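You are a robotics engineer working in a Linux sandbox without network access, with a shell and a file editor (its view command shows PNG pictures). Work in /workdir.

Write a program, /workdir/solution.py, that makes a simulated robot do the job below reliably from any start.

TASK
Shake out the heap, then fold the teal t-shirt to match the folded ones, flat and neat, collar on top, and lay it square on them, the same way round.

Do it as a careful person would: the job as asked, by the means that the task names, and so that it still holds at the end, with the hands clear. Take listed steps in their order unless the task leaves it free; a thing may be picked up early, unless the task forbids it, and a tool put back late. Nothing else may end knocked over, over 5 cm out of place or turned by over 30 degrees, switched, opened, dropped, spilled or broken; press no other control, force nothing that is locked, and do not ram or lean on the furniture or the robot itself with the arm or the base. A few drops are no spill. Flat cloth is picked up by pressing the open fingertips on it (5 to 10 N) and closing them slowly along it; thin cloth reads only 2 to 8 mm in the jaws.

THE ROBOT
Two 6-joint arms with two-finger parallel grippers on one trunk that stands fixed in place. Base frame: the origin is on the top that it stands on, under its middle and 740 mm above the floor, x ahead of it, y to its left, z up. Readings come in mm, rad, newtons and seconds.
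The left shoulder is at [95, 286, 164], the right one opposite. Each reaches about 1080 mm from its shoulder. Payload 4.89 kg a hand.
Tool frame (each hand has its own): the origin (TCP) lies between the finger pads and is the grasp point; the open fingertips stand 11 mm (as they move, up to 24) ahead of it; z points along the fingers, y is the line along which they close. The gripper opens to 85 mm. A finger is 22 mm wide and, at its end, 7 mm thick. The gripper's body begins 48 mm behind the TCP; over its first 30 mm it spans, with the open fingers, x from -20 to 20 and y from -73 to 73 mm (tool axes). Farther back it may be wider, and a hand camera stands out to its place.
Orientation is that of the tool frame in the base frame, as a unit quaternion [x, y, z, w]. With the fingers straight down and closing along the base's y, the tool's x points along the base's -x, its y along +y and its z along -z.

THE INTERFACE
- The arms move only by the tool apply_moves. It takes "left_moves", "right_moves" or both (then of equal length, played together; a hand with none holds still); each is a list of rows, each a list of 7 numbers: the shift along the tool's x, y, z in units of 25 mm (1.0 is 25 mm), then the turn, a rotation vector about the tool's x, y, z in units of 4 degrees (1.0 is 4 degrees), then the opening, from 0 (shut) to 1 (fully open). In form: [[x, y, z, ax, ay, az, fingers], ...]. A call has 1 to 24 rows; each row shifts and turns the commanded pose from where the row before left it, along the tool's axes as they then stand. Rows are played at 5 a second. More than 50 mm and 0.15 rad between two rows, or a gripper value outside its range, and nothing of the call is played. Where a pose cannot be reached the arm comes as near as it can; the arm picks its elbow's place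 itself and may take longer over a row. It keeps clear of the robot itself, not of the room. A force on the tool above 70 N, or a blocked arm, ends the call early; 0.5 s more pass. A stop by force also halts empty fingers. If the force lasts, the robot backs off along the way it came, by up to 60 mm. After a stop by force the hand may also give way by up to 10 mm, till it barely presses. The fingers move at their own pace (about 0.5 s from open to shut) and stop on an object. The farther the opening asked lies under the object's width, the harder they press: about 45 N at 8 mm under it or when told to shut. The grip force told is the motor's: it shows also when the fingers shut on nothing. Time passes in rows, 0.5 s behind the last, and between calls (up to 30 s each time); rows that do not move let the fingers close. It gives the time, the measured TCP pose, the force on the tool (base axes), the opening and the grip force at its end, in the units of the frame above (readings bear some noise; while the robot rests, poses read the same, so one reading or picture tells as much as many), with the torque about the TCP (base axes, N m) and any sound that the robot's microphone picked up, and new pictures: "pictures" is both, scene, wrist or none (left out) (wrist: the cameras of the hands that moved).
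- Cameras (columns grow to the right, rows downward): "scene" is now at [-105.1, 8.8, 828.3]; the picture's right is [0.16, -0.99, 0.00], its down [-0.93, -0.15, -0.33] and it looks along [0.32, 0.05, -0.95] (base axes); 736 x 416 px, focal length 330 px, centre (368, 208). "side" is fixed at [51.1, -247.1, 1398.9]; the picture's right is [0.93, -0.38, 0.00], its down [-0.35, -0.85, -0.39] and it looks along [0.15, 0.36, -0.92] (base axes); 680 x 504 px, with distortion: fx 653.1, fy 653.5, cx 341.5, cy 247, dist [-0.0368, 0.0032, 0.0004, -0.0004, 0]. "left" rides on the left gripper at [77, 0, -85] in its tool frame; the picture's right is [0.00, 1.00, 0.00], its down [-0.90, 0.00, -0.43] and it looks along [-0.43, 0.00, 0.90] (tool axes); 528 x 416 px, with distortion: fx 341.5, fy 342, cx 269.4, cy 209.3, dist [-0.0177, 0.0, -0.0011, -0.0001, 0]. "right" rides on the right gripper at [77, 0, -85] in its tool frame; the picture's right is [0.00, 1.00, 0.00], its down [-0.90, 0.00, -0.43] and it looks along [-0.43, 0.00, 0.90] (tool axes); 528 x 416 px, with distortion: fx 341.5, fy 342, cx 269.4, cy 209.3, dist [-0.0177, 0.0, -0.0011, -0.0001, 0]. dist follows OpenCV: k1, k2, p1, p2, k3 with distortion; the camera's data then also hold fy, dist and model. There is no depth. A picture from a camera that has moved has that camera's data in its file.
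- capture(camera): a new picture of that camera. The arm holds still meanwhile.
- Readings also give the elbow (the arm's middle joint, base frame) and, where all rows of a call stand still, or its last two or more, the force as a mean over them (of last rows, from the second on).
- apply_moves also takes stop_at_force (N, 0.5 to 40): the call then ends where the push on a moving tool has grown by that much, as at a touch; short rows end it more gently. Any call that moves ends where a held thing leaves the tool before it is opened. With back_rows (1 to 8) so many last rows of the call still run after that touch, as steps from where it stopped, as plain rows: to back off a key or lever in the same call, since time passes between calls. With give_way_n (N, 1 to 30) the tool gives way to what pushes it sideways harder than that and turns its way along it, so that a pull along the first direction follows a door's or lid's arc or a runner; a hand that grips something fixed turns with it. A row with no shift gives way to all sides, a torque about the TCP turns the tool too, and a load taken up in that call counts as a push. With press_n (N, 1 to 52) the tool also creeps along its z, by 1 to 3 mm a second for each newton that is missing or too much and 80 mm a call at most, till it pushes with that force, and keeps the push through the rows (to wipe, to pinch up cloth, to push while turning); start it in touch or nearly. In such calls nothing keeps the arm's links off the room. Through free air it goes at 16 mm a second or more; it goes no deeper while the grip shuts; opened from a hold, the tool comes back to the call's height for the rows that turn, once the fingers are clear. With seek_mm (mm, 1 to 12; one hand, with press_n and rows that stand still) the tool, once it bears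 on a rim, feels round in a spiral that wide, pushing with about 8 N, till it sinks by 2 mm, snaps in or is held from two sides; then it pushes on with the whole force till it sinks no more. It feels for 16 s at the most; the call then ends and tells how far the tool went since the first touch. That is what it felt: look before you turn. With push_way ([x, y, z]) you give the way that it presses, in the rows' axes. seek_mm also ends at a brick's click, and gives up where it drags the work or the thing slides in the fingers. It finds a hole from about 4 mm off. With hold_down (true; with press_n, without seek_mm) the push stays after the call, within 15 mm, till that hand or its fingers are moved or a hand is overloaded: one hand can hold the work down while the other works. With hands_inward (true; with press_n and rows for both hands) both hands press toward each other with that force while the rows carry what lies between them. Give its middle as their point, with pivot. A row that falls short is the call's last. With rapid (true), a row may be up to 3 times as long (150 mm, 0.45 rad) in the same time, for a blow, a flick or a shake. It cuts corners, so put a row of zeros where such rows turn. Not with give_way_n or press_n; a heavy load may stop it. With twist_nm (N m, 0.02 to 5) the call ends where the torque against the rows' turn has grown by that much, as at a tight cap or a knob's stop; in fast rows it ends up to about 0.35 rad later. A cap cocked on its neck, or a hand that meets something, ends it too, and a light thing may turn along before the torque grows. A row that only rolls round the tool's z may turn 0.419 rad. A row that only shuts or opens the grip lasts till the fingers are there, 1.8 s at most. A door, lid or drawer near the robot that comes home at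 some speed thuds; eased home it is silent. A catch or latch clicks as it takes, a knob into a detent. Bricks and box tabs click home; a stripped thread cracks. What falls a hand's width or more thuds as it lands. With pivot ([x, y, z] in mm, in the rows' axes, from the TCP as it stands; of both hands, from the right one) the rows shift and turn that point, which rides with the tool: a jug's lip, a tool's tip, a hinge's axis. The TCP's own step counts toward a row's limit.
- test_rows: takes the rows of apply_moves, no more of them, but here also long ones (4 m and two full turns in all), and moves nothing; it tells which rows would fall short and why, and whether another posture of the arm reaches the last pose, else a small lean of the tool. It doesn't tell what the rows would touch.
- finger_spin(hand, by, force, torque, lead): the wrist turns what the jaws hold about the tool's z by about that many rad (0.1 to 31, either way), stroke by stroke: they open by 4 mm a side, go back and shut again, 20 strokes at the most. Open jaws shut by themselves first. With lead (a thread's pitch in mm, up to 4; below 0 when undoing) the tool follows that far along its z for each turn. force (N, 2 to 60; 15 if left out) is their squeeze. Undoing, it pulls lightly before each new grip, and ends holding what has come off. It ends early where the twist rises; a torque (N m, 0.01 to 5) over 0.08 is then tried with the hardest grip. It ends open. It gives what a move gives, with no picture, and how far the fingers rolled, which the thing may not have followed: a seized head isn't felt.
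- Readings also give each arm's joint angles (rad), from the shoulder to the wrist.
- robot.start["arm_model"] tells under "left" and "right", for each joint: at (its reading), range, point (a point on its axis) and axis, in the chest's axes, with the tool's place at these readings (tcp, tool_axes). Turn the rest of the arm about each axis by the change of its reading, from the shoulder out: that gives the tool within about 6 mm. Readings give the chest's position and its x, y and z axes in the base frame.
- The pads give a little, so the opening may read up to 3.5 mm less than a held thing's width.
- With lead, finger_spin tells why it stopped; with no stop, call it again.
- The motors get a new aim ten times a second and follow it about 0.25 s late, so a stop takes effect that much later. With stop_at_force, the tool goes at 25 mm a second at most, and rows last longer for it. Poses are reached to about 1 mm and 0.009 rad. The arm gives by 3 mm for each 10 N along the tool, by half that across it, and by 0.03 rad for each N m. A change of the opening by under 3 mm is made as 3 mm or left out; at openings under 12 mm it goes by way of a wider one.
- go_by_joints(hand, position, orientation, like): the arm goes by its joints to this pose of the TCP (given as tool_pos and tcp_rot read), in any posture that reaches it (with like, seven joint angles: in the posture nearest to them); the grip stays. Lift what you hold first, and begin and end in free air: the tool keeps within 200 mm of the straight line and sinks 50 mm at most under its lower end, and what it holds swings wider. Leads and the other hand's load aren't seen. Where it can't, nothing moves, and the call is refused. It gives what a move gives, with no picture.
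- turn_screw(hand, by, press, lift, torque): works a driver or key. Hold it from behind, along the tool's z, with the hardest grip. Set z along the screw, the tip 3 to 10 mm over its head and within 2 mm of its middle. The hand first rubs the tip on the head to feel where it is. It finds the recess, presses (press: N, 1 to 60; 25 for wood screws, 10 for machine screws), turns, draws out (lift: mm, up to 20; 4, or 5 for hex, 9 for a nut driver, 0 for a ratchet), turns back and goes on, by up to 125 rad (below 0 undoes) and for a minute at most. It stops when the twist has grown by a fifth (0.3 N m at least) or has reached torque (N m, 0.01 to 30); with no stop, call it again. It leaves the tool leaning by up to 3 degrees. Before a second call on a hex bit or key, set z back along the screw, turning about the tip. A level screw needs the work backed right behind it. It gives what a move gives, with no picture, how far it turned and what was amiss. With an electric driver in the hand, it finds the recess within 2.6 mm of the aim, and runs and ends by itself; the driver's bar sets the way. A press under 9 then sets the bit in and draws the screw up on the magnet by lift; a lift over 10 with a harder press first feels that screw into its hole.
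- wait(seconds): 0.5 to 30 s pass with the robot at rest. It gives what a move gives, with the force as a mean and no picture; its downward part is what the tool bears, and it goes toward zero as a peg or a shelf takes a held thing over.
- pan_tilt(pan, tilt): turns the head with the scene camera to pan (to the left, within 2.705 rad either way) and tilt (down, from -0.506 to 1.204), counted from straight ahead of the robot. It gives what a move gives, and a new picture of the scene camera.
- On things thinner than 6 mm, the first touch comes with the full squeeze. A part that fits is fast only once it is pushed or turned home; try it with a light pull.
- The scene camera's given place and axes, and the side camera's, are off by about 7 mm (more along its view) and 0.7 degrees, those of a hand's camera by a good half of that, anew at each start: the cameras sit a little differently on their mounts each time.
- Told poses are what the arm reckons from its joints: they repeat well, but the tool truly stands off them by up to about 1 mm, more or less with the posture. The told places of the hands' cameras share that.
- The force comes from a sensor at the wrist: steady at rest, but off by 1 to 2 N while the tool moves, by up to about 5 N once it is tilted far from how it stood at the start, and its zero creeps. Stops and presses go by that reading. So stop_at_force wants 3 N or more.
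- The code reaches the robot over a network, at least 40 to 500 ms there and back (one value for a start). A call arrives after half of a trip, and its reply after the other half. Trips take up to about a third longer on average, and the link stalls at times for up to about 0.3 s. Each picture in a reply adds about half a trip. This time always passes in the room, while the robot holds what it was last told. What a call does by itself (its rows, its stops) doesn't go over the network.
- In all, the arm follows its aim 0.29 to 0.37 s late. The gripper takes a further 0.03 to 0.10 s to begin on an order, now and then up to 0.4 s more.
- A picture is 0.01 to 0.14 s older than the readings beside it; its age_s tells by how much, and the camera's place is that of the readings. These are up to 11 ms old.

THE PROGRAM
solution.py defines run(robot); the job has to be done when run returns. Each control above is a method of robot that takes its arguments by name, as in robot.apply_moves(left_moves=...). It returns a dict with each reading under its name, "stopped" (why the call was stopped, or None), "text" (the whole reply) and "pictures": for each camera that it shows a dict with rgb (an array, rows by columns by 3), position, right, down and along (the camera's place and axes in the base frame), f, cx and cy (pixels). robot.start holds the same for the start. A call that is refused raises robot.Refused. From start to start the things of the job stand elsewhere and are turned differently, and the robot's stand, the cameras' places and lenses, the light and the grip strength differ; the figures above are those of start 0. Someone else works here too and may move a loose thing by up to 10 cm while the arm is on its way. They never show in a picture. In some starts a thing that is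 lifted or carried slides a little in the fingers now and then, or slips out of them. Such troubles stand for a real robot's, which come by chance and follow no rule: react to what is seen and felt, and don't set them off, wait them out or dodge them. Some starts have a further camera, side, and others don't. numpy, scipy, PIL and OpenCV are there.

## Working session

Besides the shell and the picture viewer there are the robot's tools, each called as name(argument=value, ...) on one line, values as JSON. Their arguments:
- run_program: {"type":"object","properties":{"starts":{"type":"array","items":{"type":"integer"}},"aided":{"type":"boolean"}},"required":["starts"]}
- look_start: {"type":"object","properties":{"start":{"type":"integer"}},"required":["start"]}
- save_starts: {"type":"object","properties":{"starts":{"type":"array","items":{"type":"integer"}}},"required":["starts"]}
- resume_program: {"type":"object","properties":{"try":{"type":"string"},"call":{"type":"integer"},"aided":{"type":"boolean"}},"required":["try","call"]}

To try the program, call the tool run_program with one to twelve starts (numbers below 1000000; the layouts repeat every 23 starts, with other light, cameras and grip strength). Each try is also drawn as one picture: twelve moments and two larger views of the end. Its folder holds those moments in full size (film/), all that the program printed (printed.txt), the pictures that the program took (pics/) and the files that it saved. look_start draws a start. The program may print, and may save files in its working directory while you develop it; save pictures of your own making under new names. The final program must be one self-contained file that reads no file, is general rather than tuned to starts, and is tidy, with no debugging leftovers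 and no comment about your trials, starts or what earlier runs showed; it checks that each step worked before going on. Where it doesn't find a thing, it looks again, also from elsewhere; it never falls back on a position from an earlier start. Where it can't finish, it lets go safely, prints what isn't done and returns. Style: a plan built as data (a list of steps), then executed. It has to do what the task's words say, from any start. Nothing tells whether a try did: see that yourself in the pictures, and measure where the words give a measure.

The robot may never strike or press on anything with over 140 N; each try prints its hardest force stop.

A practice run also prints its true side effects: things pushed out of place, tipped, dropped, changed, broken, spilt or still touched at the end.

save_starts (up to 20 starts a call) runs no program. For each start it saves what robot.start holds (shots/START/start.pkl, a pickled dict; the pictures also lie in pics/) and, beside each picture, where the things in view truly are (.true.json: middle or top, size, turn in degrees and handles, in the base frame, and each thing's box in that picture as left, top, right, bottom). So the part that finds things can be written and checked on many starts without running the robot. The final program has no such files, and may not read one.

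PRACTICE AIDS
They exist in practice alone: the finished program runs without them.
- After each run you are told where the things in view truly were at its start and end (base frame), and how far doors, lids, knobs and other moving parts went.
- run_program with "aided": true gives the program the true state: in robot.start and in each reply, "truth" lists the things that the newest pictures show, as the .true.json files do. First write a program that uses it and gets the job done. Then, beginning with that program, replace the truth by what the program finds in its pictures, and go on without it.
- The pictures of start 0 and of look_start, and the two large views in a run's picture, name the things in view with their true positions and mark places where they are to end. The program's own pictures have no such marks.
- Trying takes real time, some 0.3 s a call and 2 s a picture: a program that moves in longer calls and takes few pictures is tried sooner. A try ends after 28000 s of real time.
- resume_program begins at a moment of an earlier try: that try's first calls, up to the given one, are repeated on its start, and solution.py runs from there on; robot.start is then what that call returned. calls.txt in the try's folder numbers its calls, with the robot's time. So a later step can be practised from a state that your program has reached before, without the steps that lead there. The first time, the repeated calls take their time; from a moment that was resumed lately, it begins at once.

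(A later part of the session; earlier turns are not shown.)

```bash
cd /workdir && cat src/i_*.py
```

```text
# ---------------------------------------------------------------- the ways that the job needs
# Where both hands hold one edge, their ways come as (left, right).

PINCH_OPENING, PINCH_FORCE = 42.0, 7.0
HANG_HEIGHT, FULL_STRETCH, FAR_END, TRAIL_HALF = 520.0, 285.0, 200.0, 235.0
FOLD_LINE, FOLD_TAPER, FOLD_ROLL, FOLD_LEAN = 102.0, 0.012, 7.0, 0.6
HEM_OVER, STACK_HALF, PACKET_HANG, LANDING_AT = 8.0, 80.0, 219.0, -116.0
EDGE_TURNS, TURNS_ROUND, EITHER_WAY = (0.0, 0.35, -0.35), (0.0, 0.8, -0.8, 1.57), (0.0, np.pi)
SPREAD_ENDS = ((-260, 230), (-260, 150), (-260, 105), (-160, 130), (-90, 130), (-30, 130), (30, 130))

Hold = collections.namedtuple("Hold", "frame half height yaws")
Take = collections.namedtuple("Take", "grips yaws turns inward")


def corner_turns(sense):
    """A corner may be pinched across either of its edges, or between them."""
    return tuple(sense * np.pi / 4 * np.arange(3))


def pinch_at(point, yaw, height=3.0):
    return Station(at(point, height), yaw, pinch=True)


def hold_of(points, height, yaws):
    """The hold of two hands at these points, the left one first."""
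    span = points[0] - points[1]
    return Hold(Frame(np.mean(points, 0), bearing(span) - np.pi / 2), norm(span[:2]) / 2, height, np.array(yaws))


def squared(yaws, frame):
    """The yaws nearest to these with which the fingers close along a frame's first axis."""
    return yaws + wrap(2 * (frame.angle + np.pi / 2 - np.array(yaws))) / 2


def abreast(frame, yaws, stops):
    """Ways of both hands side by side. A stop is (along, height, half span, wrists' lean apart, fingers' lean ahead)."""
    return [[Station(at(frame([along, side * half]), height), yaw, np.array([0.3 * apart + ahead, -side * apart]) @ frame.axes)
             for along, height, half, apart, ahead in stops] for side, yaw in zip((1, -1), yaws)]


def chained(*pairs):
    return [[station for pair in pairs for station in pair[k]] for k in range(2)]


def swung(start, end, apart=0.25):
    """Ways that carry both hands from one hold to another."""
    turn = wrap(end.frame.angle - start.frame.angle)
    pairs = []
    for share in np.linspace(0, 1, 3 + int(max(abs(turn), *abs(end.yaws - start.yaws)) / 0.9)):
        origin, half, height, yaws = ((1 - share) * a + share * b for a, b in
                                      zip((start.frame.origin, *start[1:]), (end.frame.origin, *end[1:])))
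        pairs.append(abreast(Frame(origin, start.frame.angle + share * turn), yaws, [(0, height, half, 0.1 + (apart - 0.1) * share, 0)]))
    return chained(*pairs)


def leaving(way, toward):
    """A way with a last station that draws the opened fingers off the cloth."""
    return way + [way[-1]._replace(tip=way[-1].tip + at(25 * toward, 65))]


def trail_way(trail, pinch):
    """From a pinch to hanging the shirt from one hand, and on to laying it down in a line, its lowest tip first."""
    top = trail([-TRAIL_HALF - 30, 0])
    stops = (at(0.7 * pinch.tip[:2] + 0.3 * top, 330), at(top, 590), at(trail([-15, 0]), 305), at(trail([TRAIL_HALF, 0]), 25))
    return leaving([pinch] + [Station(stop, pinch.yaw) for stop in stops], trail.axes[0])


def hanging_ways(start, frame, yaws, half, stretched):
    """From a hold on points twice half apart to hanging the shirt over a frame with slack, and on to a stretch."""
    high = Hold(frame, np.clip(half - 8, 70, stretched - 30), HANG_HEIGHT, np.array(yaws))
    return chained(swung(start, high), abreast(frame, yaws, [(0, HANG_HEIGHT, stretched, 0.25, 0)]))


def lane_ways(lane, half, start, yaws):
    """From a hold to hanging the shirt over the lane."""
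    return hanging_ways(start, Frame(lane([FAR_END - 70, 0]), lane.angle), yaws, half, FULL_STRETCH)


def spreading_ways(lane, yaws, half, end, end_half):
    """Lays the hanging shirt down toward the robot, so that what hangs lowest lies at the lane's far end."""
    start = FAR_END + HANG_HEIGHT - np.interp(half, [180, 250], [480, 385])
    end, end_half = max(end, start - HANG_HEIGHT + 25), min(half, end_half)
    halves = (half, min(half, end_half + 100), min(half, end_half + 15), end_half)
    stops = [(along, HANG_HEIGHT - start + along, span, 0.2, 0) for along, span in zip(np.linspace(start, end, 4), halves)]
    return [leaving(way, -lane.axes[0]) for way in abreast(lane, yaws, stops + [(end, 20, end_half, 0.15, 0)])]


def spreading_options(site, lane, yaws, half):
    """The spreading ways that end on the free table and keep the cloth off the posts, with their ranks by length."""
    for rank, end in enumerate(SPREAD_ENDS):
        ways = spreading_ways(lane, yaws, half, *end)
        spans = np.linspace(*([station.tip for station in way[:-1]] for way in ways), 12)
        if sample(site.posts, spans).min() > 25 and sample(site.free, spans[[0, -1], -1]).min() > 15:
            yield rank, ways


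def bed_ways(bed, yaws, half):
    """Lays the shirt that hangs by its shoulders on its bed, hem first."""
    end = 236 - 0.43 * half
    stops = ((end - 445, 465, half, 0.2, 0), (end - 245, 262, half, 0.2, 0), (end - 110, 122, half, 0.15, -0.2), (end, 14, half, 0.05, -0.5))
    return [leaving(way, bed.axes[0]) for way in abreast(bed, yaws, stops)]


def shoulder_ways(bed, half, start, yaws):
    """From a hold on the shoulders to hanging the shirt over its bed and laying it there."""
    return chained(hanging_ways(start, Frame(bed([-40, 0]), bed.angle), yaws, half, 215), bed_ways(bed, yaws, half))


def plan_lift(site, take, frame, onward):
    """Poses for a take and for the ways onward(frame, half, hold, yaws) from it, or None.

    Where the arms would have to cross, one hand first carries its grip round the other one: its poses come first."""
    grips, yaws, turns, inward = take
    start = hold_of(grips, 130, yaws)
    half, square = start.half, squared(yaws, start.frame)
    pinches = [[pinch_at(grip, yaw)] for grip, yaw in zip(grips, yaws)]
    if abs(wrap(start.frame.angle)) < 2.1:
        _, poses = site.plan(chained(pinches, onward(frame, half, start, square + wrap(frame.angle - start.frame.angle))), turns, HANDS)
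        if poses:
            return None, poses
    found = []
    for first, second in ((0, 1), (1, 0)) if inward is not None else ():
        points, halfway, left_turns = np.array(grips), np.array(yaws), list(turns)
        points[first] = grips[second] + 170 * inward
        angle = hold_of(points, 0, yaws).frame.angle
        turn = wrap(angle - start.frame.angle) + wrap(frame.angle - angle)
        halfway[first] += turn / 2
        ways = onward(frame, half, hold_of(points, 130, halfway), square + turn)
        carried = [Station(at(grips[first], 100), yaws[first]), Station(at(points[first], 130), halfway[first])]
        _, lead = site.plan([pinches[first] + carried + ways[first][1:]], [turns[first]], (HANDS[first],))
        if lead and abs(wrap(angle)) < 2.1:
            left_turns[first] = (yaw_of(lead[HANDS[first]][0][1]) - yaws[first],)
            cost, poses = site.plan(chained([ways[k][:1] if k == first else pinches[k] for k in range(2)], ways), left_turns, HANDS)
            if poses:
                found.append((cost, first, {hand: stops[:2] + poses[hand][:1] for hand, stops in lead.items()}, poses))
    return min(found)[2:] if found else None


def fold_way(start, end, yaw, rest_height):
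    """Carries an edge over in an arc a little flatter than the flap's own."""
    toward, length = unit(end - start), norm(end - start)
    top = 0.36 * length
    arc = ((0.17, 0.7 * top + 6, -0.2), (0.5, top + 6, 0.2), (0.8, 0.6 * top + rest_height, 0.7), (1, rest_height, 1))
    return leaving([pinch_at(start, yaw)] + [Station(at(start + share * length * toward, z), yaw, -toward * FOLD_LEAN * lean)
                                             for share, z, lean in arc], toward)


def side_ways(shirt, side, grips):
    """Folds the points grips of one side, as (along, out), over the fold line; with the turns that their pinches allow."""
    line = Frame((0, FOLD_LINE + FOLD_ROLL), FOLD_TAPER)
    return ([fold_way(*shirt(np.array([grip, line(line.local(grip) * [1, -1])]) * [1, side]), shirt.angle, 16) for grip in grips],
            [corner_turns(side) if along < -190 else EDGE_TURNS for along, _ in grips])


def half_ways(shirt, grips, top):
    """Folds the hem, held at grips, up to the top."""
    return ([fold_way(shirt(grip), shirt([top + HEM_OVER, grip[1]]), shirt.angle + np.pi / 2, 26) for grip in grips],
            [corner_turns(-np.sign(grip[1])) for grip in grips])


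def laden(ways):
    """The ways of two hands with the packet hanging between them."""
    loads = []
    for left, right in zip(*ways):
        tops = np.linspace(left.tip, right.tip, 6) + np.outer(np.linspace(8, -8, 6), unit(left.tip - right.tip))
        loads.append((tops - 50 * UP, np.c_[tops[:, :2], np.maximum(PILE_TOP + 20, tops[:, 2] - PACKET_HANG + 20)], np.full(6, 20.0)))
    return [[station._replace(load=load) for station, load in zip(way, loads)] for way in ways]


def stack_ways(fold, pile, most_lean):
    """Turns the packet over like a page, from the frame at the middle of its fold onto the pile."""
    yaws, landing = np.full(2, fold.angle + np.pi / 2), Frame(pile([LANDING_AT, 0]), pile.angle)
    turned = yaws + wrap(pile.angle - fold.angle)
    taken = abreast(fold, yaws, [(10, 12, STACK_HALF, 0.1, 0.24), (74, 170, STACK_HALF, 0.1, 0)])
    carried = swung(Hold(Frame(fold([124, 0]), fold.angle), STACK_HALF, 335, yaws),
                    Hold(Frame(landing([140, 0]), pile.angle), STACK_HALF, 335, turned), 0.1)
    laid = abreast(landing, turned, [(along * PACKET_HANG, PILE_TOP + up * PACKET_HANG, STACK_HALF, 0.1, -most_lean * lean) for along, up, lean in
                                     ((0, 1.14, 0.3), (0.12, 0.92, 0.4), (0.5, 0.64, 0.6), (0.84, 0.28, 0.85), (1, 0.08, 1))])
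    return [leaving([way[0]._replace(pinch=True, load=None)] + way[1:], pile.axes[0]) for way in laden(chained(taken, carried, laid))]


def first_plan(site, options, hands=None):
    """The cost and the poses of the first of several (penalty, ways, turns) that fits."""
    for penalty, ways, turns in options:
        cost, poses = site.plan(ways, turns, hands)
        if poses:
            return cost + penalty, poses
    return 100.0, None


def plan_stack(site, fold):
    options = itertools.product((None, [(0.0, -0.6), (0.0, 0.6)]), (FOLD_LEAN, 0.0))
    return first_plan(site, ((rank, stack_ways(fold, site.pile, lean), turns) for rank, (turns, lean) in enumerate(options)))


# ---------------------------------------------------------------- choosing where to work

WORK_MIDDLE, HEADINGS = np.array([330.0, 0.0]), np.radians(np.arange(-120, 121, 5))
SLEEVE_GRIPS = np.array([[120.0, 251.0], [85.0, 229.0], [165.0, 192.0], [50.0, 205.0], [20.0, 163.0], [-20.0, 161.0]])
CORNER_GRIP, SHOULDER_GRIP = np.array([-222.0, 162.0]), np.array([180.0, 160.0])
HEM_GRIPS = np.array([[-231.0, 84.0], [-231.0, -84.0]])
LANE_EDGE = np.array([[FAR_END + 10, 0], [FAR_END + 10, 190], [40, 220], [-80, 140], [-220, 100], [-220, 0]])


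def both_sides(points, step=None):
    points = np.atleast_2d(points) if step is None else resampled(points, step)
    return np.vstack([points, points * [1, -1]])


def spread_over(edge):
    """Points on a closed edge and all over its inside."""
    return np.vstack([edge * share for share in (1.0, 0.75, 0.5, 0.2)])


def ranked_frames(site, needs, angles):
    """Frames that meet needs best. A need is (distances, points, margin wanted, lack that costs 1)."""
    cells = np.argwhere((site.free > 90) & (norm(GRID - WORK_MIDDLE) < 380))
    cells = cells[(cells % 3 == 0).all(1)]
    origins, found = GRID[tuple(cells.T)], []
    for angle in angles:
        cost = 0.3 * angle ** 2 + (norm(origins - WORK_MIDDLE) / 280) ** 2
        for distances, points, margin, lack in needs:
            spots = cells[:, None] + np.round(Frame((0, 0), angle)(points) / CELL).astype(int)
            least = distances[tuple(np.clip(spots, 0, np.array(distances.shape) - 1).T)].min(0)
            cost += (np.maximum(0, margin - least) / lack) ** 2
        for _ in range(4):
            best = np.argmin(cost)
            found.append((cost[best], Frame(origins[best], angle)))
            cost = np.where(norm(origins - origins[best]) < 16, np.inf, cost)
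    return sorted(found, key=lambda entry: entry[0])


def cheapest(frames, efforts, enough=4):
    """The frame that costs least once the arms' efforts there are counted in, or None."""
    found = []
    for cost, frame in frames[:120]:
        if len(found) >= enough or (found and cost > min(found)[0] - 0.5):
            break
        for effort in efforts(frame):
            cost += 0.25 * effort
            if effort >= 100:
                break
        else:
            found.append((cost, len(found), frame))
    return min(found)[2] if found else None


def choose_lane(site):
    """Where the shirt is shaken out and spread."""
    def efforts(lane):
        yaws, grips = np.full(2, lane.angle + np.pi / 2), lane(both_sides([FAR_END - 30, 160]))
        pinches = [[pinch_at(grip, yaws[0])] for grip in grips]
        yield site.plan(chained(pinches, lane_ways(lane, 160, hold_of(grips, 130, yaws), yaws)), [EDGE_TURNS] * 2, HANDS)[0]
        for half in (160, 270):
            yield first_plan(site, ((0.7 * rank, ways, [EITHER_WAY] * 2) for rank, ways in spreading_options(site, lane, yaws, half)), HANDS)[0]

    edge, far = both_sides(LANE_EDGE, 35), both_sides(LANE_EDGE[:3], 35)
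    needs = [(site.table, edge, 22, 20), (site.board, far, 25, 35), (site.board, edge, 0, 45),
             (site.posts, spread_over(far), 70, 35), (site.posts, spread_over(edge), 0, 60)]
    return cheapest(ranked_frames(site, needs, HEADINGS[abs(HEADINGS) < 1.1]), efforts)


def choose_trail(site, lane):
    """Where the shirt is laid down in a line; the frame's first axis points the way of the hand, toward the pile's side."""
    def directed(frame):
        return Frame(frame.origin, frame.angle + np.copysign(np.pi / 2, frame.local(site.pile.origin)[1]))

    def efforts(frame):
        yaws, grips = np.full(2, frame.angle), frame(both_sides([0, TRAIL_HALF]))
        yield site.plan([trail_way(directed(frame), pinch_at(directed(frame)([-120, 0]), frame.angle))], [TURNS_ROUND])[0]
        pinches = [[pinch_at(grip, frame.angle)] for grip in grips]
        yield site.plan(chained(pinches, lane_ways(lane, TRAIL_HALF, hold_of(grips, 130, yaws), yaws)), [TURNS_ROUND] * 2, HANDS)[0]

    line = both_sides(np.array([[0, 0], [0, TRAIL_HALF]]), 40)
    best = cheapest(ranked_frames(site, [(site.free, line, 100, 30)], HEADINGS[abs(HEADINGS) < 1.1]), efforts, 2)
    return best and directed(best)


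def choose_bed(site):
    """Where the shirt is laid flat and folded."""
    def efforts(bed):
        yield site.plan(bed_ways(bed, np.full(2, bed.angle + np.pi / 2), 170), [EITHER_WAY] * 2, HANDS)[0]
        yield site.plan(*half_ways(bed, HEM_GRIPS, 234))[0]
        for side in (1, -1):
            free = [grip for grip in SLEEVE_GRIPS if site.pinch_turns(bed(grip * [1, side]), bed.angle)]
            yield first_plan(site, ((2 * rank, *side_ways(bed, side, [grip, CORNER_GRIP])) for rank, grip in enumerate(free[:3])))[0]
        yield plan_stack(site, Frame(bed([15, 0]), bed.angle))[0]

    body, sleeves, strip = both_sides(HALF_EDGE[8:], 30), both_sides(HALF_EDGE[4:9], 30), rim(np.array([234.0, 112.0]), 30)
    grips = both_sides([SHOULDER_GRIP, CORNER_GRIP])
    needs = [(site.table, np.vstack([body, grips]), 25, 15), (site.table, both_sides(HALF_EDGE[2]), -10, 15), (site.table, sleeves, 0, 50),
             (site.board, strip, 4, 10), (site.board, body, 5, 25), (site.board, sleeves, 5, 120), (site.board, grips, 30, 15),
             (site.posts, spread_over(np.vstack([body, sleeves])), 10, 5), (site.free, np.vstack([body, sleeves]), 45, 70)]
    return cheapest(ranked_frames(site, needs, HEADINGS[abs(wrap(HEADINGS - site.pile.angle)) < 2.45]), efforts)
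```

```bash
cd /workdir && sed -n 1,250p src/j_*.py
```

```text
# ---------------------------------------------------------------- the job

BODY = both_sides(HALF_EDGE[8:11], 12)
HEM = resampled(np.array([[-240.0, 150.0], [-240.0, -150.0]]), 12)
SHOULDERS = both_sides(HALF_EDGE[:5], 12)
ENDS = np.vstack([HEM, SHOULDERS])[abs(np.vstack([HEM, SHOULDERS])[:, 1]) < 85]
OPEN_SIDE, FOLDED_SIDE = resampled(HALF_EDGE[8:11], 10), Frame((0, FOLD_LINE), FOLD_TAPER)(np.outer(range(-220, 160, 10), [1, 0]))
FIRST_ARCS, LATER_ARCS, NECK_MISFITS, HEM_MISFIT = (150, 130), (195, 172, 150), (2.4, 2.0, 2.0), 7.7
MOST_ROUNDS, SPREAD_AREA, STICKS_OUT, SLEEVES_OUT = 6, 6e4, FOLD_LINE + 38, 222.0


class Spoilt(Trouble):
    """The shirt lies so that trying the same step again is of no use."""


class Sight:
    """The shirt as it was seen from above."""

    def __init__(self, view, cloth):
        self.view, self.cloth = view, cloth
        self.line, self.depth, self.clear = outline(cloth), depth_in(cloth), depth_in(view.seen)

    def grip_at(self, index, reach=26.0):
        """A place for a pinch inside a point of the outline: the middle of the cloth within reach of it."""
        return GRID[self.cloth & (norm(GRID - self.line[index]) < reach)].mean(0)

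    def yaw_at(self, index):
        return bearing(self.line[(index + 8) % len(self.line)] - self.line[index - 8])

    def ink(self):
        return area(grown(self.cloth, -8) & self.view.seen & ~self.view.teal & ~self.view.wood)

    def sides(self, middle, arc):
        """The indices that far along the outline from an index: the one on the wearer's left first, where that is the neck."""
        sense = -1 if self.ink() > 300 else 1
        return [(middle + side * sense * int(arc / CELL)) % len(self.line) for side in (1, -1)]

    def peaks(self, score, apart):
        """Indices on the outline with the highest scores, each well apart from those before it."""
        while np.isfinite(score.max()):
            index = int(np.argmax(score))
            yield index
            score = np.where(norm(self.line - self.line[index]) < apart, -np.inf, score)

    def tips(self, reach, count):
        """Indices of the sharp corners that reach farthest."""
        return list(itertools.islice(self.peaks(reach + 35 * np.minimum(bends(self.line, 24.0), 1.6), 35), count))


class Worker(Eyes):
    """Finds the shirt on the table and handles it."""

    def __init__(self, robot):
        super().__init__(robot)
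        self.site = self.trail = self.lane = self.bed = self.sight = self.region = None
        self.lowest = 0.0

    def cloth_in(self, view, near):
        """The shirt's mask in a view: the teal near a place that is not the pile's."""
        cloths = [blob for blob in blobs(solid(view.hide(self.site.pile_box)) & (self.site.table > -120)) if area(blob) > 2500]
        if not cloths:
            raise Trouble("the shirt is not seen")
        return max(cloths, key=lambda blob: area(blob & (norm(GRID - near) < 300)) + 0.01 * area(blob))

    def expect(self, frame, shape, lowest=0.0):
        """Notes where the shirt is being laid, and on which side of the frame its part that hung lowest will lie."""
        points = frame(resampled(np.vstack([shape, shape[:1]]), 70))
        self.region, self.lowest = points[sample(self.site.table, points) > -40], frame.angle + lowest

    def see(self, height=4.0):
        """The shirt, seen anew unless it has not been touched since."""
        if self.sight is None:
            if self.region is None:
                self.travel(ASIDE, opening=dict.fromkeys(HANDS, 1.0))
                rough = self.cloth_in(self.head_view((300, 0, 0), 15.0), self.lane.origin)
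                self.region = outline(grown(hull(rough), 60), 70)
            points, self.region = self.region, None
            view = self.look(points, height)
            cloth = self.cloth_in(view, points.mean(0))
            unseen = grown(cloth, 8) & ~view.seen & (self.site.free > 12) & (self.site.board > 30)
            if area(unseen) > 500:
                view.add(self.look(GRID[unseen].mean(0) + rim(np.array([120, 120]), 60), height).hide(self.site.pile_box))
                cloth = self.cloth_in(view, points.mean(0))
            self.sight, self.region = Sight(view, cloth), outline(grown(hull(cloth), 30), 70)
        return self.sight

    def measure_pile(self, places):
        for place in places:
            pile = measure_pile(self.look(place + rim(PILE_HALF + 45, 60), PILE_TOP - 5))
            if pile is not None:
                return pile
        raise Trouble("the pile is not seen")

    def holds(self, hand):
        return self.opening[hand] == 0 and self.width(hand) > 1.0

    def check_hold(self, hands):
        if not all(self.holds(hand) for hand in hands):
            raise Trouble("the cloth is not in the fingers")

    def approach(self, poses, others=ASIDE, floor=120.0):
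        """Brings the opened fingers down to the first of each hand's poses."""
        if not poses:
            raise Trouble("the arms have no room to take the cloth there")
        self.sight = None
        hover = {hand: (stops[0][0] + HOVER * UP, stops[0][1]) for hand, stops in poses.items()}
        self.travel({**others, **hover}, floor, opening=dict.fromkeys(poses, PINCH_OPENING / 85))
        self.go(legs(poses, None, 1))

    def squeeze(self, hands, anchor=None):
        """Presses the fingertips on the cloth and shuts them; the finger nearer to an anchor point stays where it is."""
        rows, widths = {}, np.linspace(PINCH_OPENING, 12.5, 5)
        for hand in hands:
            side = 0 if anchor is None else np.sign(self.axes(hand)[:2, 1] @ (anchor - self.tip(hand)[:2]))
            closing = [[0, side * (widths[0] - widths[1]) / 50, 0, 0, 0, 0, width / 85] for width in widths]
            rows[hand] = [[0] * 6 + [widths[0] / 85], *closing, [0] * 7]
        self.send(rows, press_n=PINCH_FORCE)
        self.check_hold(hands)

    def pinch(self, poses, anchor=None, **options):
        """Pinches the cloth at the first of each hand's poses, and returns the rest of them."""
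        self.approach(poses, **options)
        self.squeeze(poses, anchor)
        return legs(poses, 1)

    def take(self, lead, poses):
        """Pinches the cloth with both hands, one of them first where it has a lead; returns the rest of the poses."""
        if lead:
            self.go(self.pinch(lead), speed=200)
            self.pinch({hand: stops for hand, stops in poses.items() if hand not in lead}, others={}, floor=200.0)
        else:
            self.pinch(poses)
        return legs(poses, 1)

    def put(self, poses, speed):
        """Carries the cloth through the poses, lets go at the last but one and draws off to the last."""
        self.go(legs(poses, None, -1), speed=speed)
        self.grip(dict.fromkeys(poses, 0.4))
        self.go(legs(poses, -1))

    def shake(self, hands, way, slack=np.zeros(3)):
        """Swings the hands to and fro along a level direction, after each has given the cloth some slack."""
        stroke = at(90 * way, 30)
        if self.track_room(self.lines({hand: [(self.place(hand) + stroke, self.axes(hand))] for hand in hands})) < 0:
            stroke = -80 * UP
        shifts = [0 * stroke] + [stroke, 0 * stroke, -stroke, 0 * stroke] * 2 + [0 * stroke] * 2
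        self.send({hand: [[*self.axes(hand).T @ shift / 25, 0, 0, 0, 0] for shift in [-SIDE[hand] * slack] + shifts]
                   for hand in hands}, rapid=True)
        self.check_hold(hands)

    def hang(self, poses):
        """Lifts the shirt through the poses, draws it taut on the way to the last of them and shakes it.

        Returns half the span at which it was taut."""
        self.go(legs(poses, None, -1), speed=350)
        self.check_hold(HANDS)
        self.go(legs(poses, -1), stop_at_force=3, speed=60)
        self.check_hold(HANDS)
        span = self.tip("left") - self.tip("right")
        self.shake(HANDS, -perp(unit(span[:2])), 10 * unit(span))
        return norm(span) / 2

    def lay(self, poses):
        self.go(legs(poses, None, 1), rest=3)
        self.check_hold(HANDS)
        self.put(legs(poses, 1), 240)

    def lay_line(self, poses):
        """Hangs the shirt from one hand, shakes it and lays it along the trail."""
        self.go(legs(poses, None, 2), speed=400)
        self.check_hold(poses)
        self.expect(self.trail, CORNERS * [TRAIL_HALF + 50, 110], np.pi)
        self.shake(poses, self.trail.axes[0])
        self.put(legs(poses, 2), 300)

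    def let_go(self):
        """Lowers what the hands hold onto the table, opens them and lifts them off it."""
        holding = tuple(hand for hand in HANDS if self.holds(hand) and self.tip(hand)[2] > 150)
        shut = [hand for hand in HANDS if self.opening[hand] < 0.9]
        with contextlib.suppress(Trouble):
            if holding:
                self.region, self.lowest = None, self.lane.angle
                middle = np.mean([self.tip(hand)[:2] for hand in holding], 0)
                for end in (-60, 30):
                    poses = self.onward(holding, [[Station(at(0.7 * (self.tip(hand)[:2] - middle) + self.lane([along, 0]), z), self.yaw(hand))
                                                   for along, z in ((FAR_END - 80, self.tip(hand)[2]), (end, 70))] for hand in holding], TURNS_ROUND)
                    if poses:
                        self.go(poses)
                        break
        with contextlib.suppress(Trouble):
            if shut:
                self.sight = None
                self.grip(dict.fromkeys(shut, 0.5))
                self.shift({hand: max(5.0, 150 - self.tip(hand)[2]) * UP for hand in shut})
        self.unwind()


class Job(Worker):
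    """The steps of the job. Each checks what it began with or left, and raises Trouble where that is amiss."""

    def __init__(self, robot):
        super().__init__(robot)
        self.shirt, self.on_pile, self.by_hem, self.rounds, self.lays = None, False, False, 0, 0

    def survey(self):
        self.keep_off = self.sight = None
        self.travel(ASIDE, opening=dict.fromkeys(HANDS, 1.0))
        view = self.head_view((300, 0, 0), 0.0)
        table, rough = find_table(view), find_pile(view.level(PILE_TOP - 5))
        places = ([] if rough is None else [rough.origin]) + [np.array([330.0, y]) for y in (400, -400, 0)]
        self.site = Site(table, self.measure_pile(places))
        self.keep_off = self.site.pile_rods
        self.lane, self.bed = choose_lane(self.site), choose_bed(self.site)
        self.trail = self.lane and choose_trail(self.site, self.lane)
        if self.trail is None or self.bed is None:
            raise Trouble("no place on the table is fit for folding")
        self.region = outline(grown(hull(self.cloth_in(view, self.lane.origin)), 60), 70)

    def lift_heap(self):
        """Takes the top layer near the shirt's middle, feeling down for it step by step, and shakes the shirt out from there."""
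        base, self.on_pile, self.by_hem = PILE_TOP * self.on_pile, False, False
        if base:
            spots = self.site.pile(self.dice.uniform(-50, 50, (12, 2)))
        else:
            depth = np.minimum(self.see().depth, self.site.free - 20)
            spots = GRID[depth >= min(60.0, 0.7 * depth.max())]
            spots = spots[self.dice.integers(len(spots), size=12)]
        plans = (self.site.plan([trail_way(self.trail, pinch_at(spot, 0.0, base + 34))], [TURNS_ROUND])[1] for spot in spots)
        poses = next((poses for poses in plans if poses), None)
        self.approach(poses)
        hand, = poses
        for drop in (12, 11, 0):
            self.grip({hand: 0.0})
            if self.holds(hand):
                break
            self.shift({hand: -max(drop, 1) * UP}, opening={hand: PINCH_OPENING / 85})
        else:
            if base:
                raise Trouble("the shirt is not on the pile")
            self.squeeze(poses)
        self.lay_line(legs(poses, 1))

    def hang_by_tip(self):
        """Shakes the shirt out from the tip that hung lowest, so that it lies with two opposite corners at its ends."""
        sight = self.see()
        for tip in sight.tips(sight.line @ heading(self.lowest), 5):
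            pinch = pinch_at(sight.grip_at(tip), sight.yaw_at(tip))
            turns = self.site.pinch_turns(pinch.tip[:2], pinch.yaw, TURNS_ROUND)
```

```bash
cd /workdir && sed -n 250,481p src/j_*.py; cat dev/dbg.py dev/tail.py
```

```text
            turns = self.site.pinch_turns(pinch.tip[:2], pinch.yaw, TURNS_ROUND)
            poses = turns and self.site.plan([trail_way(self.trail, pinch)], [turns])[1]
            if poses:
                self.rounds = self.lays = 0
                return self.lay_line(self.pinch(poses))
        raise Spoilt("no tip of the shirt can be taken")

    def neck_in(self, sight):
        """The index of the neck on the outline, or None where the shoulders do not show or were taken too often."""
        printed = find_print(sight.view, sight.cloth)
        expected = printed and printed(HALF_EDGE[0])
        if self.by_hem and not printed:
            along, across = self.lane.local(sight.line).T
            expected = sight.line[np.argmax(along - 2 * abs(across))]
        neck, misfit = find_neck(sight.line, expected)
        width = np.ptp(sight.line @ unit(np.subtract(*sight.line[sight.sides(neck, 110)])))
        if self.lays < len(NECK_MISFITS) and area(sight.cloth) > 8e4 and width > 330 and (self.by_hem or misfit < NECK_MISFITS[self.lays]):
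            return neck
        return None

    def hem_takes(self, sight):
        """Takes at the hem's corners, if it shows: first the one that will leave the shirt face down."""
        misfit, middle, half = find_hem(sight.line, self.lowest)
        yaw = bearing(sight.line[(middle + 50) % len(sight.line)] - sight.line[middle - 50])
        grips = np.array([sight.grip_at(index) for index in sight.sides(middle, -half)])
        for order, inward in ((1, perp(heading(yaw))), (-1, None)) if misfit < HEM_MISFIT else ():
            turns = [self.site.pinch_turns(grip, yaw, corner_turns(-np.sign((grip - grips.mean(0)) @ heading(yaw)))) for grip in grips[::order]]
            if all(turns):
                yield Take(grips[::order], [yaw, yaw], turns, inward)

    def tip_takes(self, sight):
        """Takes at the tip that hung lowest and the one farthest from it, or at the next best ones."""
        pairs = [(first + second, low, far) for first, low in enumerate(sight.tips(sight.line @ heading(self.lowest), 3))
                 for second, far in enumerate(sight.tips(norm(sight.line - sight.line[low]), 4))]
        for _, *pair in sorted(pairs):
            pair.sort(key=lambda index: -sight.line[index] @ perp(heading(self.lane.angle / 2)))
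            grips, yaws = np.array([sight.grip_at(index, 30) for index in pair]), [sight.yaw_at(index) for index in pair]
            turns = [self.site.pinch_turns(grip, yaw, TURNS_ROUND) for grip, yaw in zip(grips, yaws)]
            if all(turns) and norm(grips[0] - grips[1]) > 130:
                yield Take(grips, yaws, turns, None)

    def spread_once(self, sight):
        """Takes the shirt by its hem, or else by two tips, stretches it, shakes it and spreads it on the lane."""
        for take, by_hem in itertools.chain(zip(self.hem_takes(sight), [True] * 2), zip(self.tip_takes(sight), [False] * 12)):
            lift = plan_lift(self.site, take, self.lane, lane_ways)
            if lift:
                break
        else:
            raise Spoilt("the shirt cannot be taken with both hands")
        self.rounds, self.lays, self.by_hem = self.rounds + 1, 0, False
        half = self.hang(self.take(*lift)) - 8
        for span in (half, 0.8 * half):
            for _, ways in spreading_options(self.site, self.lane, [self.yaw(hand) for hand in HANDS], span):
                poses = self.onward(HANDS, ways, TURNS_ROUND[:3])
                if poses:
                    self.expect(self.lane, np.vstack([LANE_EDGE, LANE_EDGE[::-1] * [1, -1]]) * [1.12, 1.25])
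                    self.lay(poses)
                    self.by_hem = by_hem and 125 < half < 185
                    return
        raise Trouble("the arms have no room to spread the shirt")

    def spread_out(self):
        """Goes from corners to corners until the shoulders show."""
        while self.neck_in(self.see()) is None:
            if self.rounds >= MOST_ROUNDS or (self.rounds and area(self.see().cloth) < SPREAD_AREA):
                raise Spoilt("the shirt is still tangled")
            self.spread_once(self.see())

    def lay_flat(self):
        """Takes the shirt by its shoulders, shakes it and lays it face down on its bed."""
        sight = self.see()
        neck, lift = self.neck_in(sight), None
        for arc in () if neck is None else LATER_ARCS if self.lays or area(sight.cloth) > 1.45e5 else FIRST_ARCS:
            spots = sight.sides(neck, arc)
            yaws = [sight.yaw_at(spot) for spot in spots]
            grips = sight.line[spots] + 8 * np.array([perp(heading(yaw)) for yaw in yaws])
            turns = [self.site.pinch_turns(grip, yaw, EDGE_TURNS) for grip, yaw in zip(grips, yaws)]
            lift = all(turns) and plan_lift(self.site, Take(grips, yaws, turns, unit(grips.mean(0) - sight.line[neck])), self.bed, shoulder_ways)
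            if lift:
                break
        if not lift:
            self.lays = len(NECK_MISFITS)
            raise Spoilt("the shoulders cannot be taken")
        self.lays, self.by_hem = self.lays + 1, False
        poses, count = self.take(*lift), len(bed_ways(self.bed, (0, 0), 0)[0])
        half = self.hang(legs(poses, None, -count)) - 6
        self.expect(self.bed, EDGE * 1.06, np.pi)
        self.lay(self.onward(HANDS, bed_ways(self.bed, squared([self.yaw(hand) for hand in HANDS], self.bed), half)) or legs(poses, -count))
        self.shirt = self.bed

    def in_sight(self, sight, model):
        """The points of a model of the shirt that are seen on the open table."""
        points = self.shirt(model)
        return model[(sample(self.site.free, points) > 5) & (sample(sight.clear, points) > 8)]

    def refit(self, sight, model):
        for scale in (20.0, 8.0):
            shown = self.in_sight(sight, model)
            if len(shown) < len(model) / 4:
                raise Spoilt("too little of the shirt is seen")
            self.shirt, _ = fit_edge(sight.depth, shown, self.shirt, scale)

    def flatness(self, sight):
        """How far the sides, the hem and the shoulders lie off their places, the share in creases, the print seen and the sleeves' reach."""
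        self.refit(sight, np.vstack([BODY, HEM, SHOULDERS]))
        off = [np.percentile([0, *abs(sample(sight.depth, self.shirt(self.in_sight(sight, model))))], 90) for model in (BODY, HEM, SHOULDERS)]
        across = self.shirt.local(sight.line)[:, 1]
        sleeves = [(side * across).max() for side in (1, -1) if len(self.in_sight(sight, np.array([[90, side * SLEEVES_OUT]])))]
        return (*off, creases(sight.view, filled(self.shirt(CORNERS * [225, 150]))), sight.ink(), min(sleeves, default=SLEEVES_OUT))

    def check_flat(self):
        sight = self.see()
        sides, hem, shoulders, creased, ink, sleeves = self.flatness(sight)
        if sides > 14 or hem > 14 or shoulders > 18 or creased > 0.05 or ink > 300:
            raise Spoilt("the shirt does not lie flat and face down")
        if sleeves < SLEEVES_OUT and self.neck_in(sight) is not None:
            raise Spoilt("a sleeve is rolled in")

    def fold(self, poses, toward, speed):
        """Pinches an edge without drawing the shirt along, and carries it over to where a mirror shows the pinch."""
        rest = self.pinch(poses, self.shirt.origin)
        for hand, stops in rest.items():
            drift = (self.place(hand) - poses[hand][0][0])[:2]
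            shares = np.minimum(1, np.arange(1, len(stops) + 1) / (len(stops) - 1))
            rest[hand] = [(place + at(drift - 2 * share * (drift @ toward) * toward, 0), axes) for (place, axes), share in zip(stops, shares)]
        self.put(rest, speed)

    def loose_grips(self, sight, side):
        """For the upper and the lower part of one side, where it sticks out beyond its fold: places to take it, best first."""
        local, found = self.shirt.local(sight.line) * [1, side], []
        for region, slant in ((local[:, 0] > -70, 0.45), (local[:, 0] <= -70, -0.25)):
            score = np.where(region & (local[:, 1] > STICKS_OUT), local @ [slant, 1], -np.inf)
            grips = (sight.grip_at(index, 22) for index in sight.peaks(score, 25))
            found.append([self.shirt.local(grip) * [1, side] for grip in
                          itertools.islice((grip for grip in grips if self.site.pinch_turns(grip, self.shirt.angle)), 4)])
        return [grips for grips in found if grips]

    def fold_side(self, side):
        """Folds the right side (-1) or, after it, the left one (1) onto the back."""
        for attempt in range(4):
            sight = self.see(8.0)
            edges = [FOLDED_SIDE if attempt else OPEN_SIDE, (FOLDED_SIDE if side > 0 else OPEN_SIDE) * [1, -1]]
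            self.refit(sight, np.vstack([ENDS, *edges]) * [1, side])
            found = self.loose_grips(sight, side)
            if not found:
                return
            pairs = sorted(itertools.product(*map(enumerate, found)), key=lambda pair: sum(rank for rank, _ in pair))
            options = [[grip for _, grip in pair] for pair in pairs[:6]] + [[grip] for grips in found for grip in grips[:2]]
            plans = (self.site.plan(*side_ways(self.shirt, side, grips))[1] for grips in options)
            self.fold(next((poses for poses in plans if poses), None), self.shirt.axes[1], 140)
        raise Spoilt("the side does not stay folded")

    def box(self, sight, length):
        """The frame and the half sizes of the folded shirt, which has to be square and of about this half length."""
        frame, half, misses = fit_box(sight.line, self.shirt)
        if abs(half - [length, FOLD_LINE + 2]).max() > 16 or misses.max() > 24 or misses.min() < -32:
            raise Spoilt("the shirt is not folded square")
        return frame, half

    def fold_half(self):
        sight = self.see(8.0)
        self.shirt, half = self.box(sight, 230)
        local = self.shirt.local(sight.line)
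        hem = local[local[:, 0] < 30 - half[0]]
        grips = np.array([hem[np.argsort(abs(hem[:, 1] - across))[:8]].mean(0) + [9, 0] for across in (hem[:, 1].max() - 24, hem[:, 1].min() + 24)])
        self.fold(self.site.plan(*half_ways(self.shirt, grips, local[:, 0].max()))[1], self.shirt.axes[0], 160)
        self.expect(self.shirt, CORNERS * [160, 150] + [117, 0])

    def stack(self):
        self.site = Site(self.site.table, self.measure_pile([self.site.pile.origin]))
        self.keep_off = self.site.pile_rods
        packet, half = self.box(self.see(18.0), PILE_HALF[0])
        poses = self.pinch(plan_stack(self.site, Frame(packet([-half[0], 0]), packet.angle))[1], packet.origin)
        self.go(legs(poses, None, -5), speed=180, rest=2)
        self.check_hold(HANDS)
        self.on_pile = True
        self.put(legs(poses, -5), 120)

    def neatness(self):
        """Of the shirt on the pile: where its collar lies, its turn, how far its edges lie beyond the pile's and how far a part sticks out."""
        pile = self.site.pile
        view = self.look(pile(rim(PILE_HALF + 70, 60)), PILE_TOP + 15)
        cloths = blobs(solid(view) & filled(pile(CORNERS * (PILE_HALF + 120))))
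        printed = cloths and find_print(view, cloths[0])
        if not printed:
            raise Spoilt("the print is not on top")
        box, half, misses = fit_box(outline(cloths[0]), pile)
        beyond = (abs(pile.local(box(CORNERS * half))) - PILE_HALF).max()
        return (*pile.local(printed(HALF_EDGE[0])), wrap(printed.angle + np.pi - pile.angle), beyond, misses.max())

    def check_stack(self):
        along, across, turn, beyond, out = self.neatness()
        if abs(along - COLLAR_AT) > 25 or abs(across) > 24 or abs(turn) > 0.17 or beyond > 22 or out > 13:
            raise Spoilt("the shirt does not lie neatly on the pile")


Step = collections.namedtuple("Step", "name action tries back")
PLAN = [
    Step("survey the table", Job.survey, 3, "survey the table"),
    Step("shake out the heap", Job.lift_heap, 4, "survey the table"),
    Step("shake it out from a tip", Job.hang_by_tip, 3, "shake out the heap"),
    Step("spread it out", Job.spread_out, 3, "shake out the heap"),
    Step("lay it face down", Job.lay_flat, 2, "spread it out"),
    Step("check that it lies flat", Job.check_flat, 2, "spread it out"),
    Step("fold the right side in", lambda job: job.fold_side(-1), 3, "shake out the heap"),
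    Step("fold the left side in", lambda job: job.fold_side(1), 3, "shake out the heap"),
    Step("fold it in half", Job.fold_half, 3, "shake out the heap"),
    Step("lay it on the pile", Job.stack, 3, "shake out the heap"),
    Step("check it on the pile", Job.check_stack, 3, "shake out the heap"),
]
TIME_LIMIT, MOST_TROUBLES = 1500.0, 80


def run(robot):
    job, names = Job(robot), [step.name for step in PLAN]
    index, tries, troubles = 0, 0, 0
    while index < len(PLAN) and troubles < MOST_TROUBLES and job.now["clock"] < TIME_LIMIT:
        step = PLAN[index]
        try:
            step.action(job)
            index, tries = index + 1, 0
        except Trouble as trouble:
            print(f"{step.name}: {trouble}")
            job.let_go()
            tries, troubles = tries + 1, troubles + 1
            if isinstance(trouble, Spoilt) or tries >= step.tries:
                index, tries = names.index(step.back), 0
    job.let_go()
    with contextlib.suppress(Trouble):
        job.travel(DONE, opening=dict.fromkeys(HANDS, 1.0))
    if index < len(PLAN):
        print("Not done: " + "; ".join(names[index:]))

import time as _time, pickle as _pickle, os as _os, re as _re, sys as _sys
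_T0 = _time.time(); _LOG = open("log.txt", "w"); _N = [0]
START = int(_re.findall(r"start(\d+)", _os.getcwd() + "start11")[0])
def log(*a):
    _print(*[np.round(x, 1).tolist() if isinstance(x, np.ndarray) else round(x, 2) if isinstance(x, float) else x for x in a], file=_LOG, flush=True)
_print = print
def print(*a): log("!!", *a); _print(*a)
_call = Arms.call
def _fr(f): return None if f is None else (*f.origin.tolist(), f.angle)
def _logged(self, control, **arguments):
    r = _call(self, control, **arguments); _N[0] += 1
    f = _sys._getframe(1); names = []
    while f and f.f_code.co_name != "run":
        if f.f_code.co_name not in ("send", "play", "<module>", "picture", "<dictcomp>", "<listcomp>", "<lambda>", "go", "view", "wrapped"): names.append(f.f_code.co_name)
        f = f.f_back
    s = f"#{_N[0]} t={r['clock']:.1f} real={_time.time()-_T0:.0f} cpu={_time.process_time():.0f} {arguments.get('camera','')} {'<'.join(names)}"
    if control != "capture":
        for h in HANDS:
            if h + "_moves" in arguments or control == "wait":
                s += f" | {h[0]} {np.round(self.tip(h)).astype(int).tolist()} F{r[h+'_ft_force']} w{r[h+'_width']}"
    if r["stopped"]: s += " STOP " + r["stopped"][:70]
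    for l in r.get("text", "").splitlines():
        if "out of reach" in l: s += " SHORT " + l[:10] + l[l.find("(row"):]
    if "SHORT" in s or (r["stopped"] and "stop_at_force" not in arguments): s += f" Q {self.joints('left').round(2).tolist()} {self.joints('right').round(2).tolist()}"
    log(s)
    for c, p in (r.get("pictures") or {}).items():
        site = getattr(self, "site", None)
        _pickle.dump(dict(p, names=names, frames={k: _fr(getattr(self, k, None)) for k in ("lane", "bed", "shirt", "trail")}, pile=site and _fr(site.pile),
                          state={k: v for k, v in r.items() if k not in ("pictures", "text")}), open(f"p{_N[0]:03d}_{c}.pkl", "wb"))
    t = truth(r)
    if t and r.get("pictures"): log("     truth", t["own_corners"], "neck", t["neck"], "open", t["lies_open"], "top", t["top_z"])
    return r
Arms.call = _logged
def truth(r, name="teal t-shirt"):
    T = r.get("truth") or []
    for t in (T if isinstance(T, list) else T["things"]):
        if t["name"] == name: return t

def _watch(owner, name, show):
    inner = owner[name] if isinstance(owner, dict) else getattr(owner, name)
    def wrapped(*a, **k):
        r = inner(*a, **k); log("    ", name, show(r, *a)); return r
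    owner.__setitem__(name, wrapped) if isinstance(owner, dict) else setattr(owner, name, wrapped)
_watch(globals(), "find_neck", lambda r, line, e=None: f"{line[r[0]].round()} misfit {r[1]:.1f} expected {e is not None and e.round()} area {cv2.contourArea(line.astype(np.float32))/1e3:.0f}")
_watch(globals(), "choose_bed", lambda r, site: r and (r.origin, round(np.degrees(r.angle))))
_watch(globals(), "choose_trail", lambda r, *a: r and (r.origin, round(np.degrees(r.angle))))
_watch(globals(), "choose_lane", lambda r, site: r and (r.origin, round(np.degrees(r.angle))))
_watch(globals(), "plan_lift", lambda r, site, take, *a: (take.grips.round().tolist(), r and (r[0] and list(r[0]), True)))
_watch(globals(), "find_hem", lambda r, line, f: f"{line[r[1]].round()} misfit {r[0]:.1f} half {r[2]}")
_watch(globals(), "fit_box", lambda r, *a: f"{r[0].origin.round()} {np.degrees(r[0].angle):.0f} size {(2*r[1]).round()} out {r[2].max():.0f} in {r[2].min():.0f}")
_watch(globals(), "measure_pile", lambda r, *a: r and (r.origin.round().tolist(), round(np.degrees(r.angle), 1)))
_watch(Job, "flatness", lambda r, *a: np.round(r, 3).tolist())
_watch(Job, "neatness", lambda r, *a: np.round(r, 2).tolist())
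_watch(Job, "hang", lambda r, *a: round(r))

_run = run
def run(robot):
    try:
        _run(robot)
    except Exception:
        import traceback
        log(traceback.format_exc()); print("EXC", traceback.format_exc().strip().splitlines()[-1])
```

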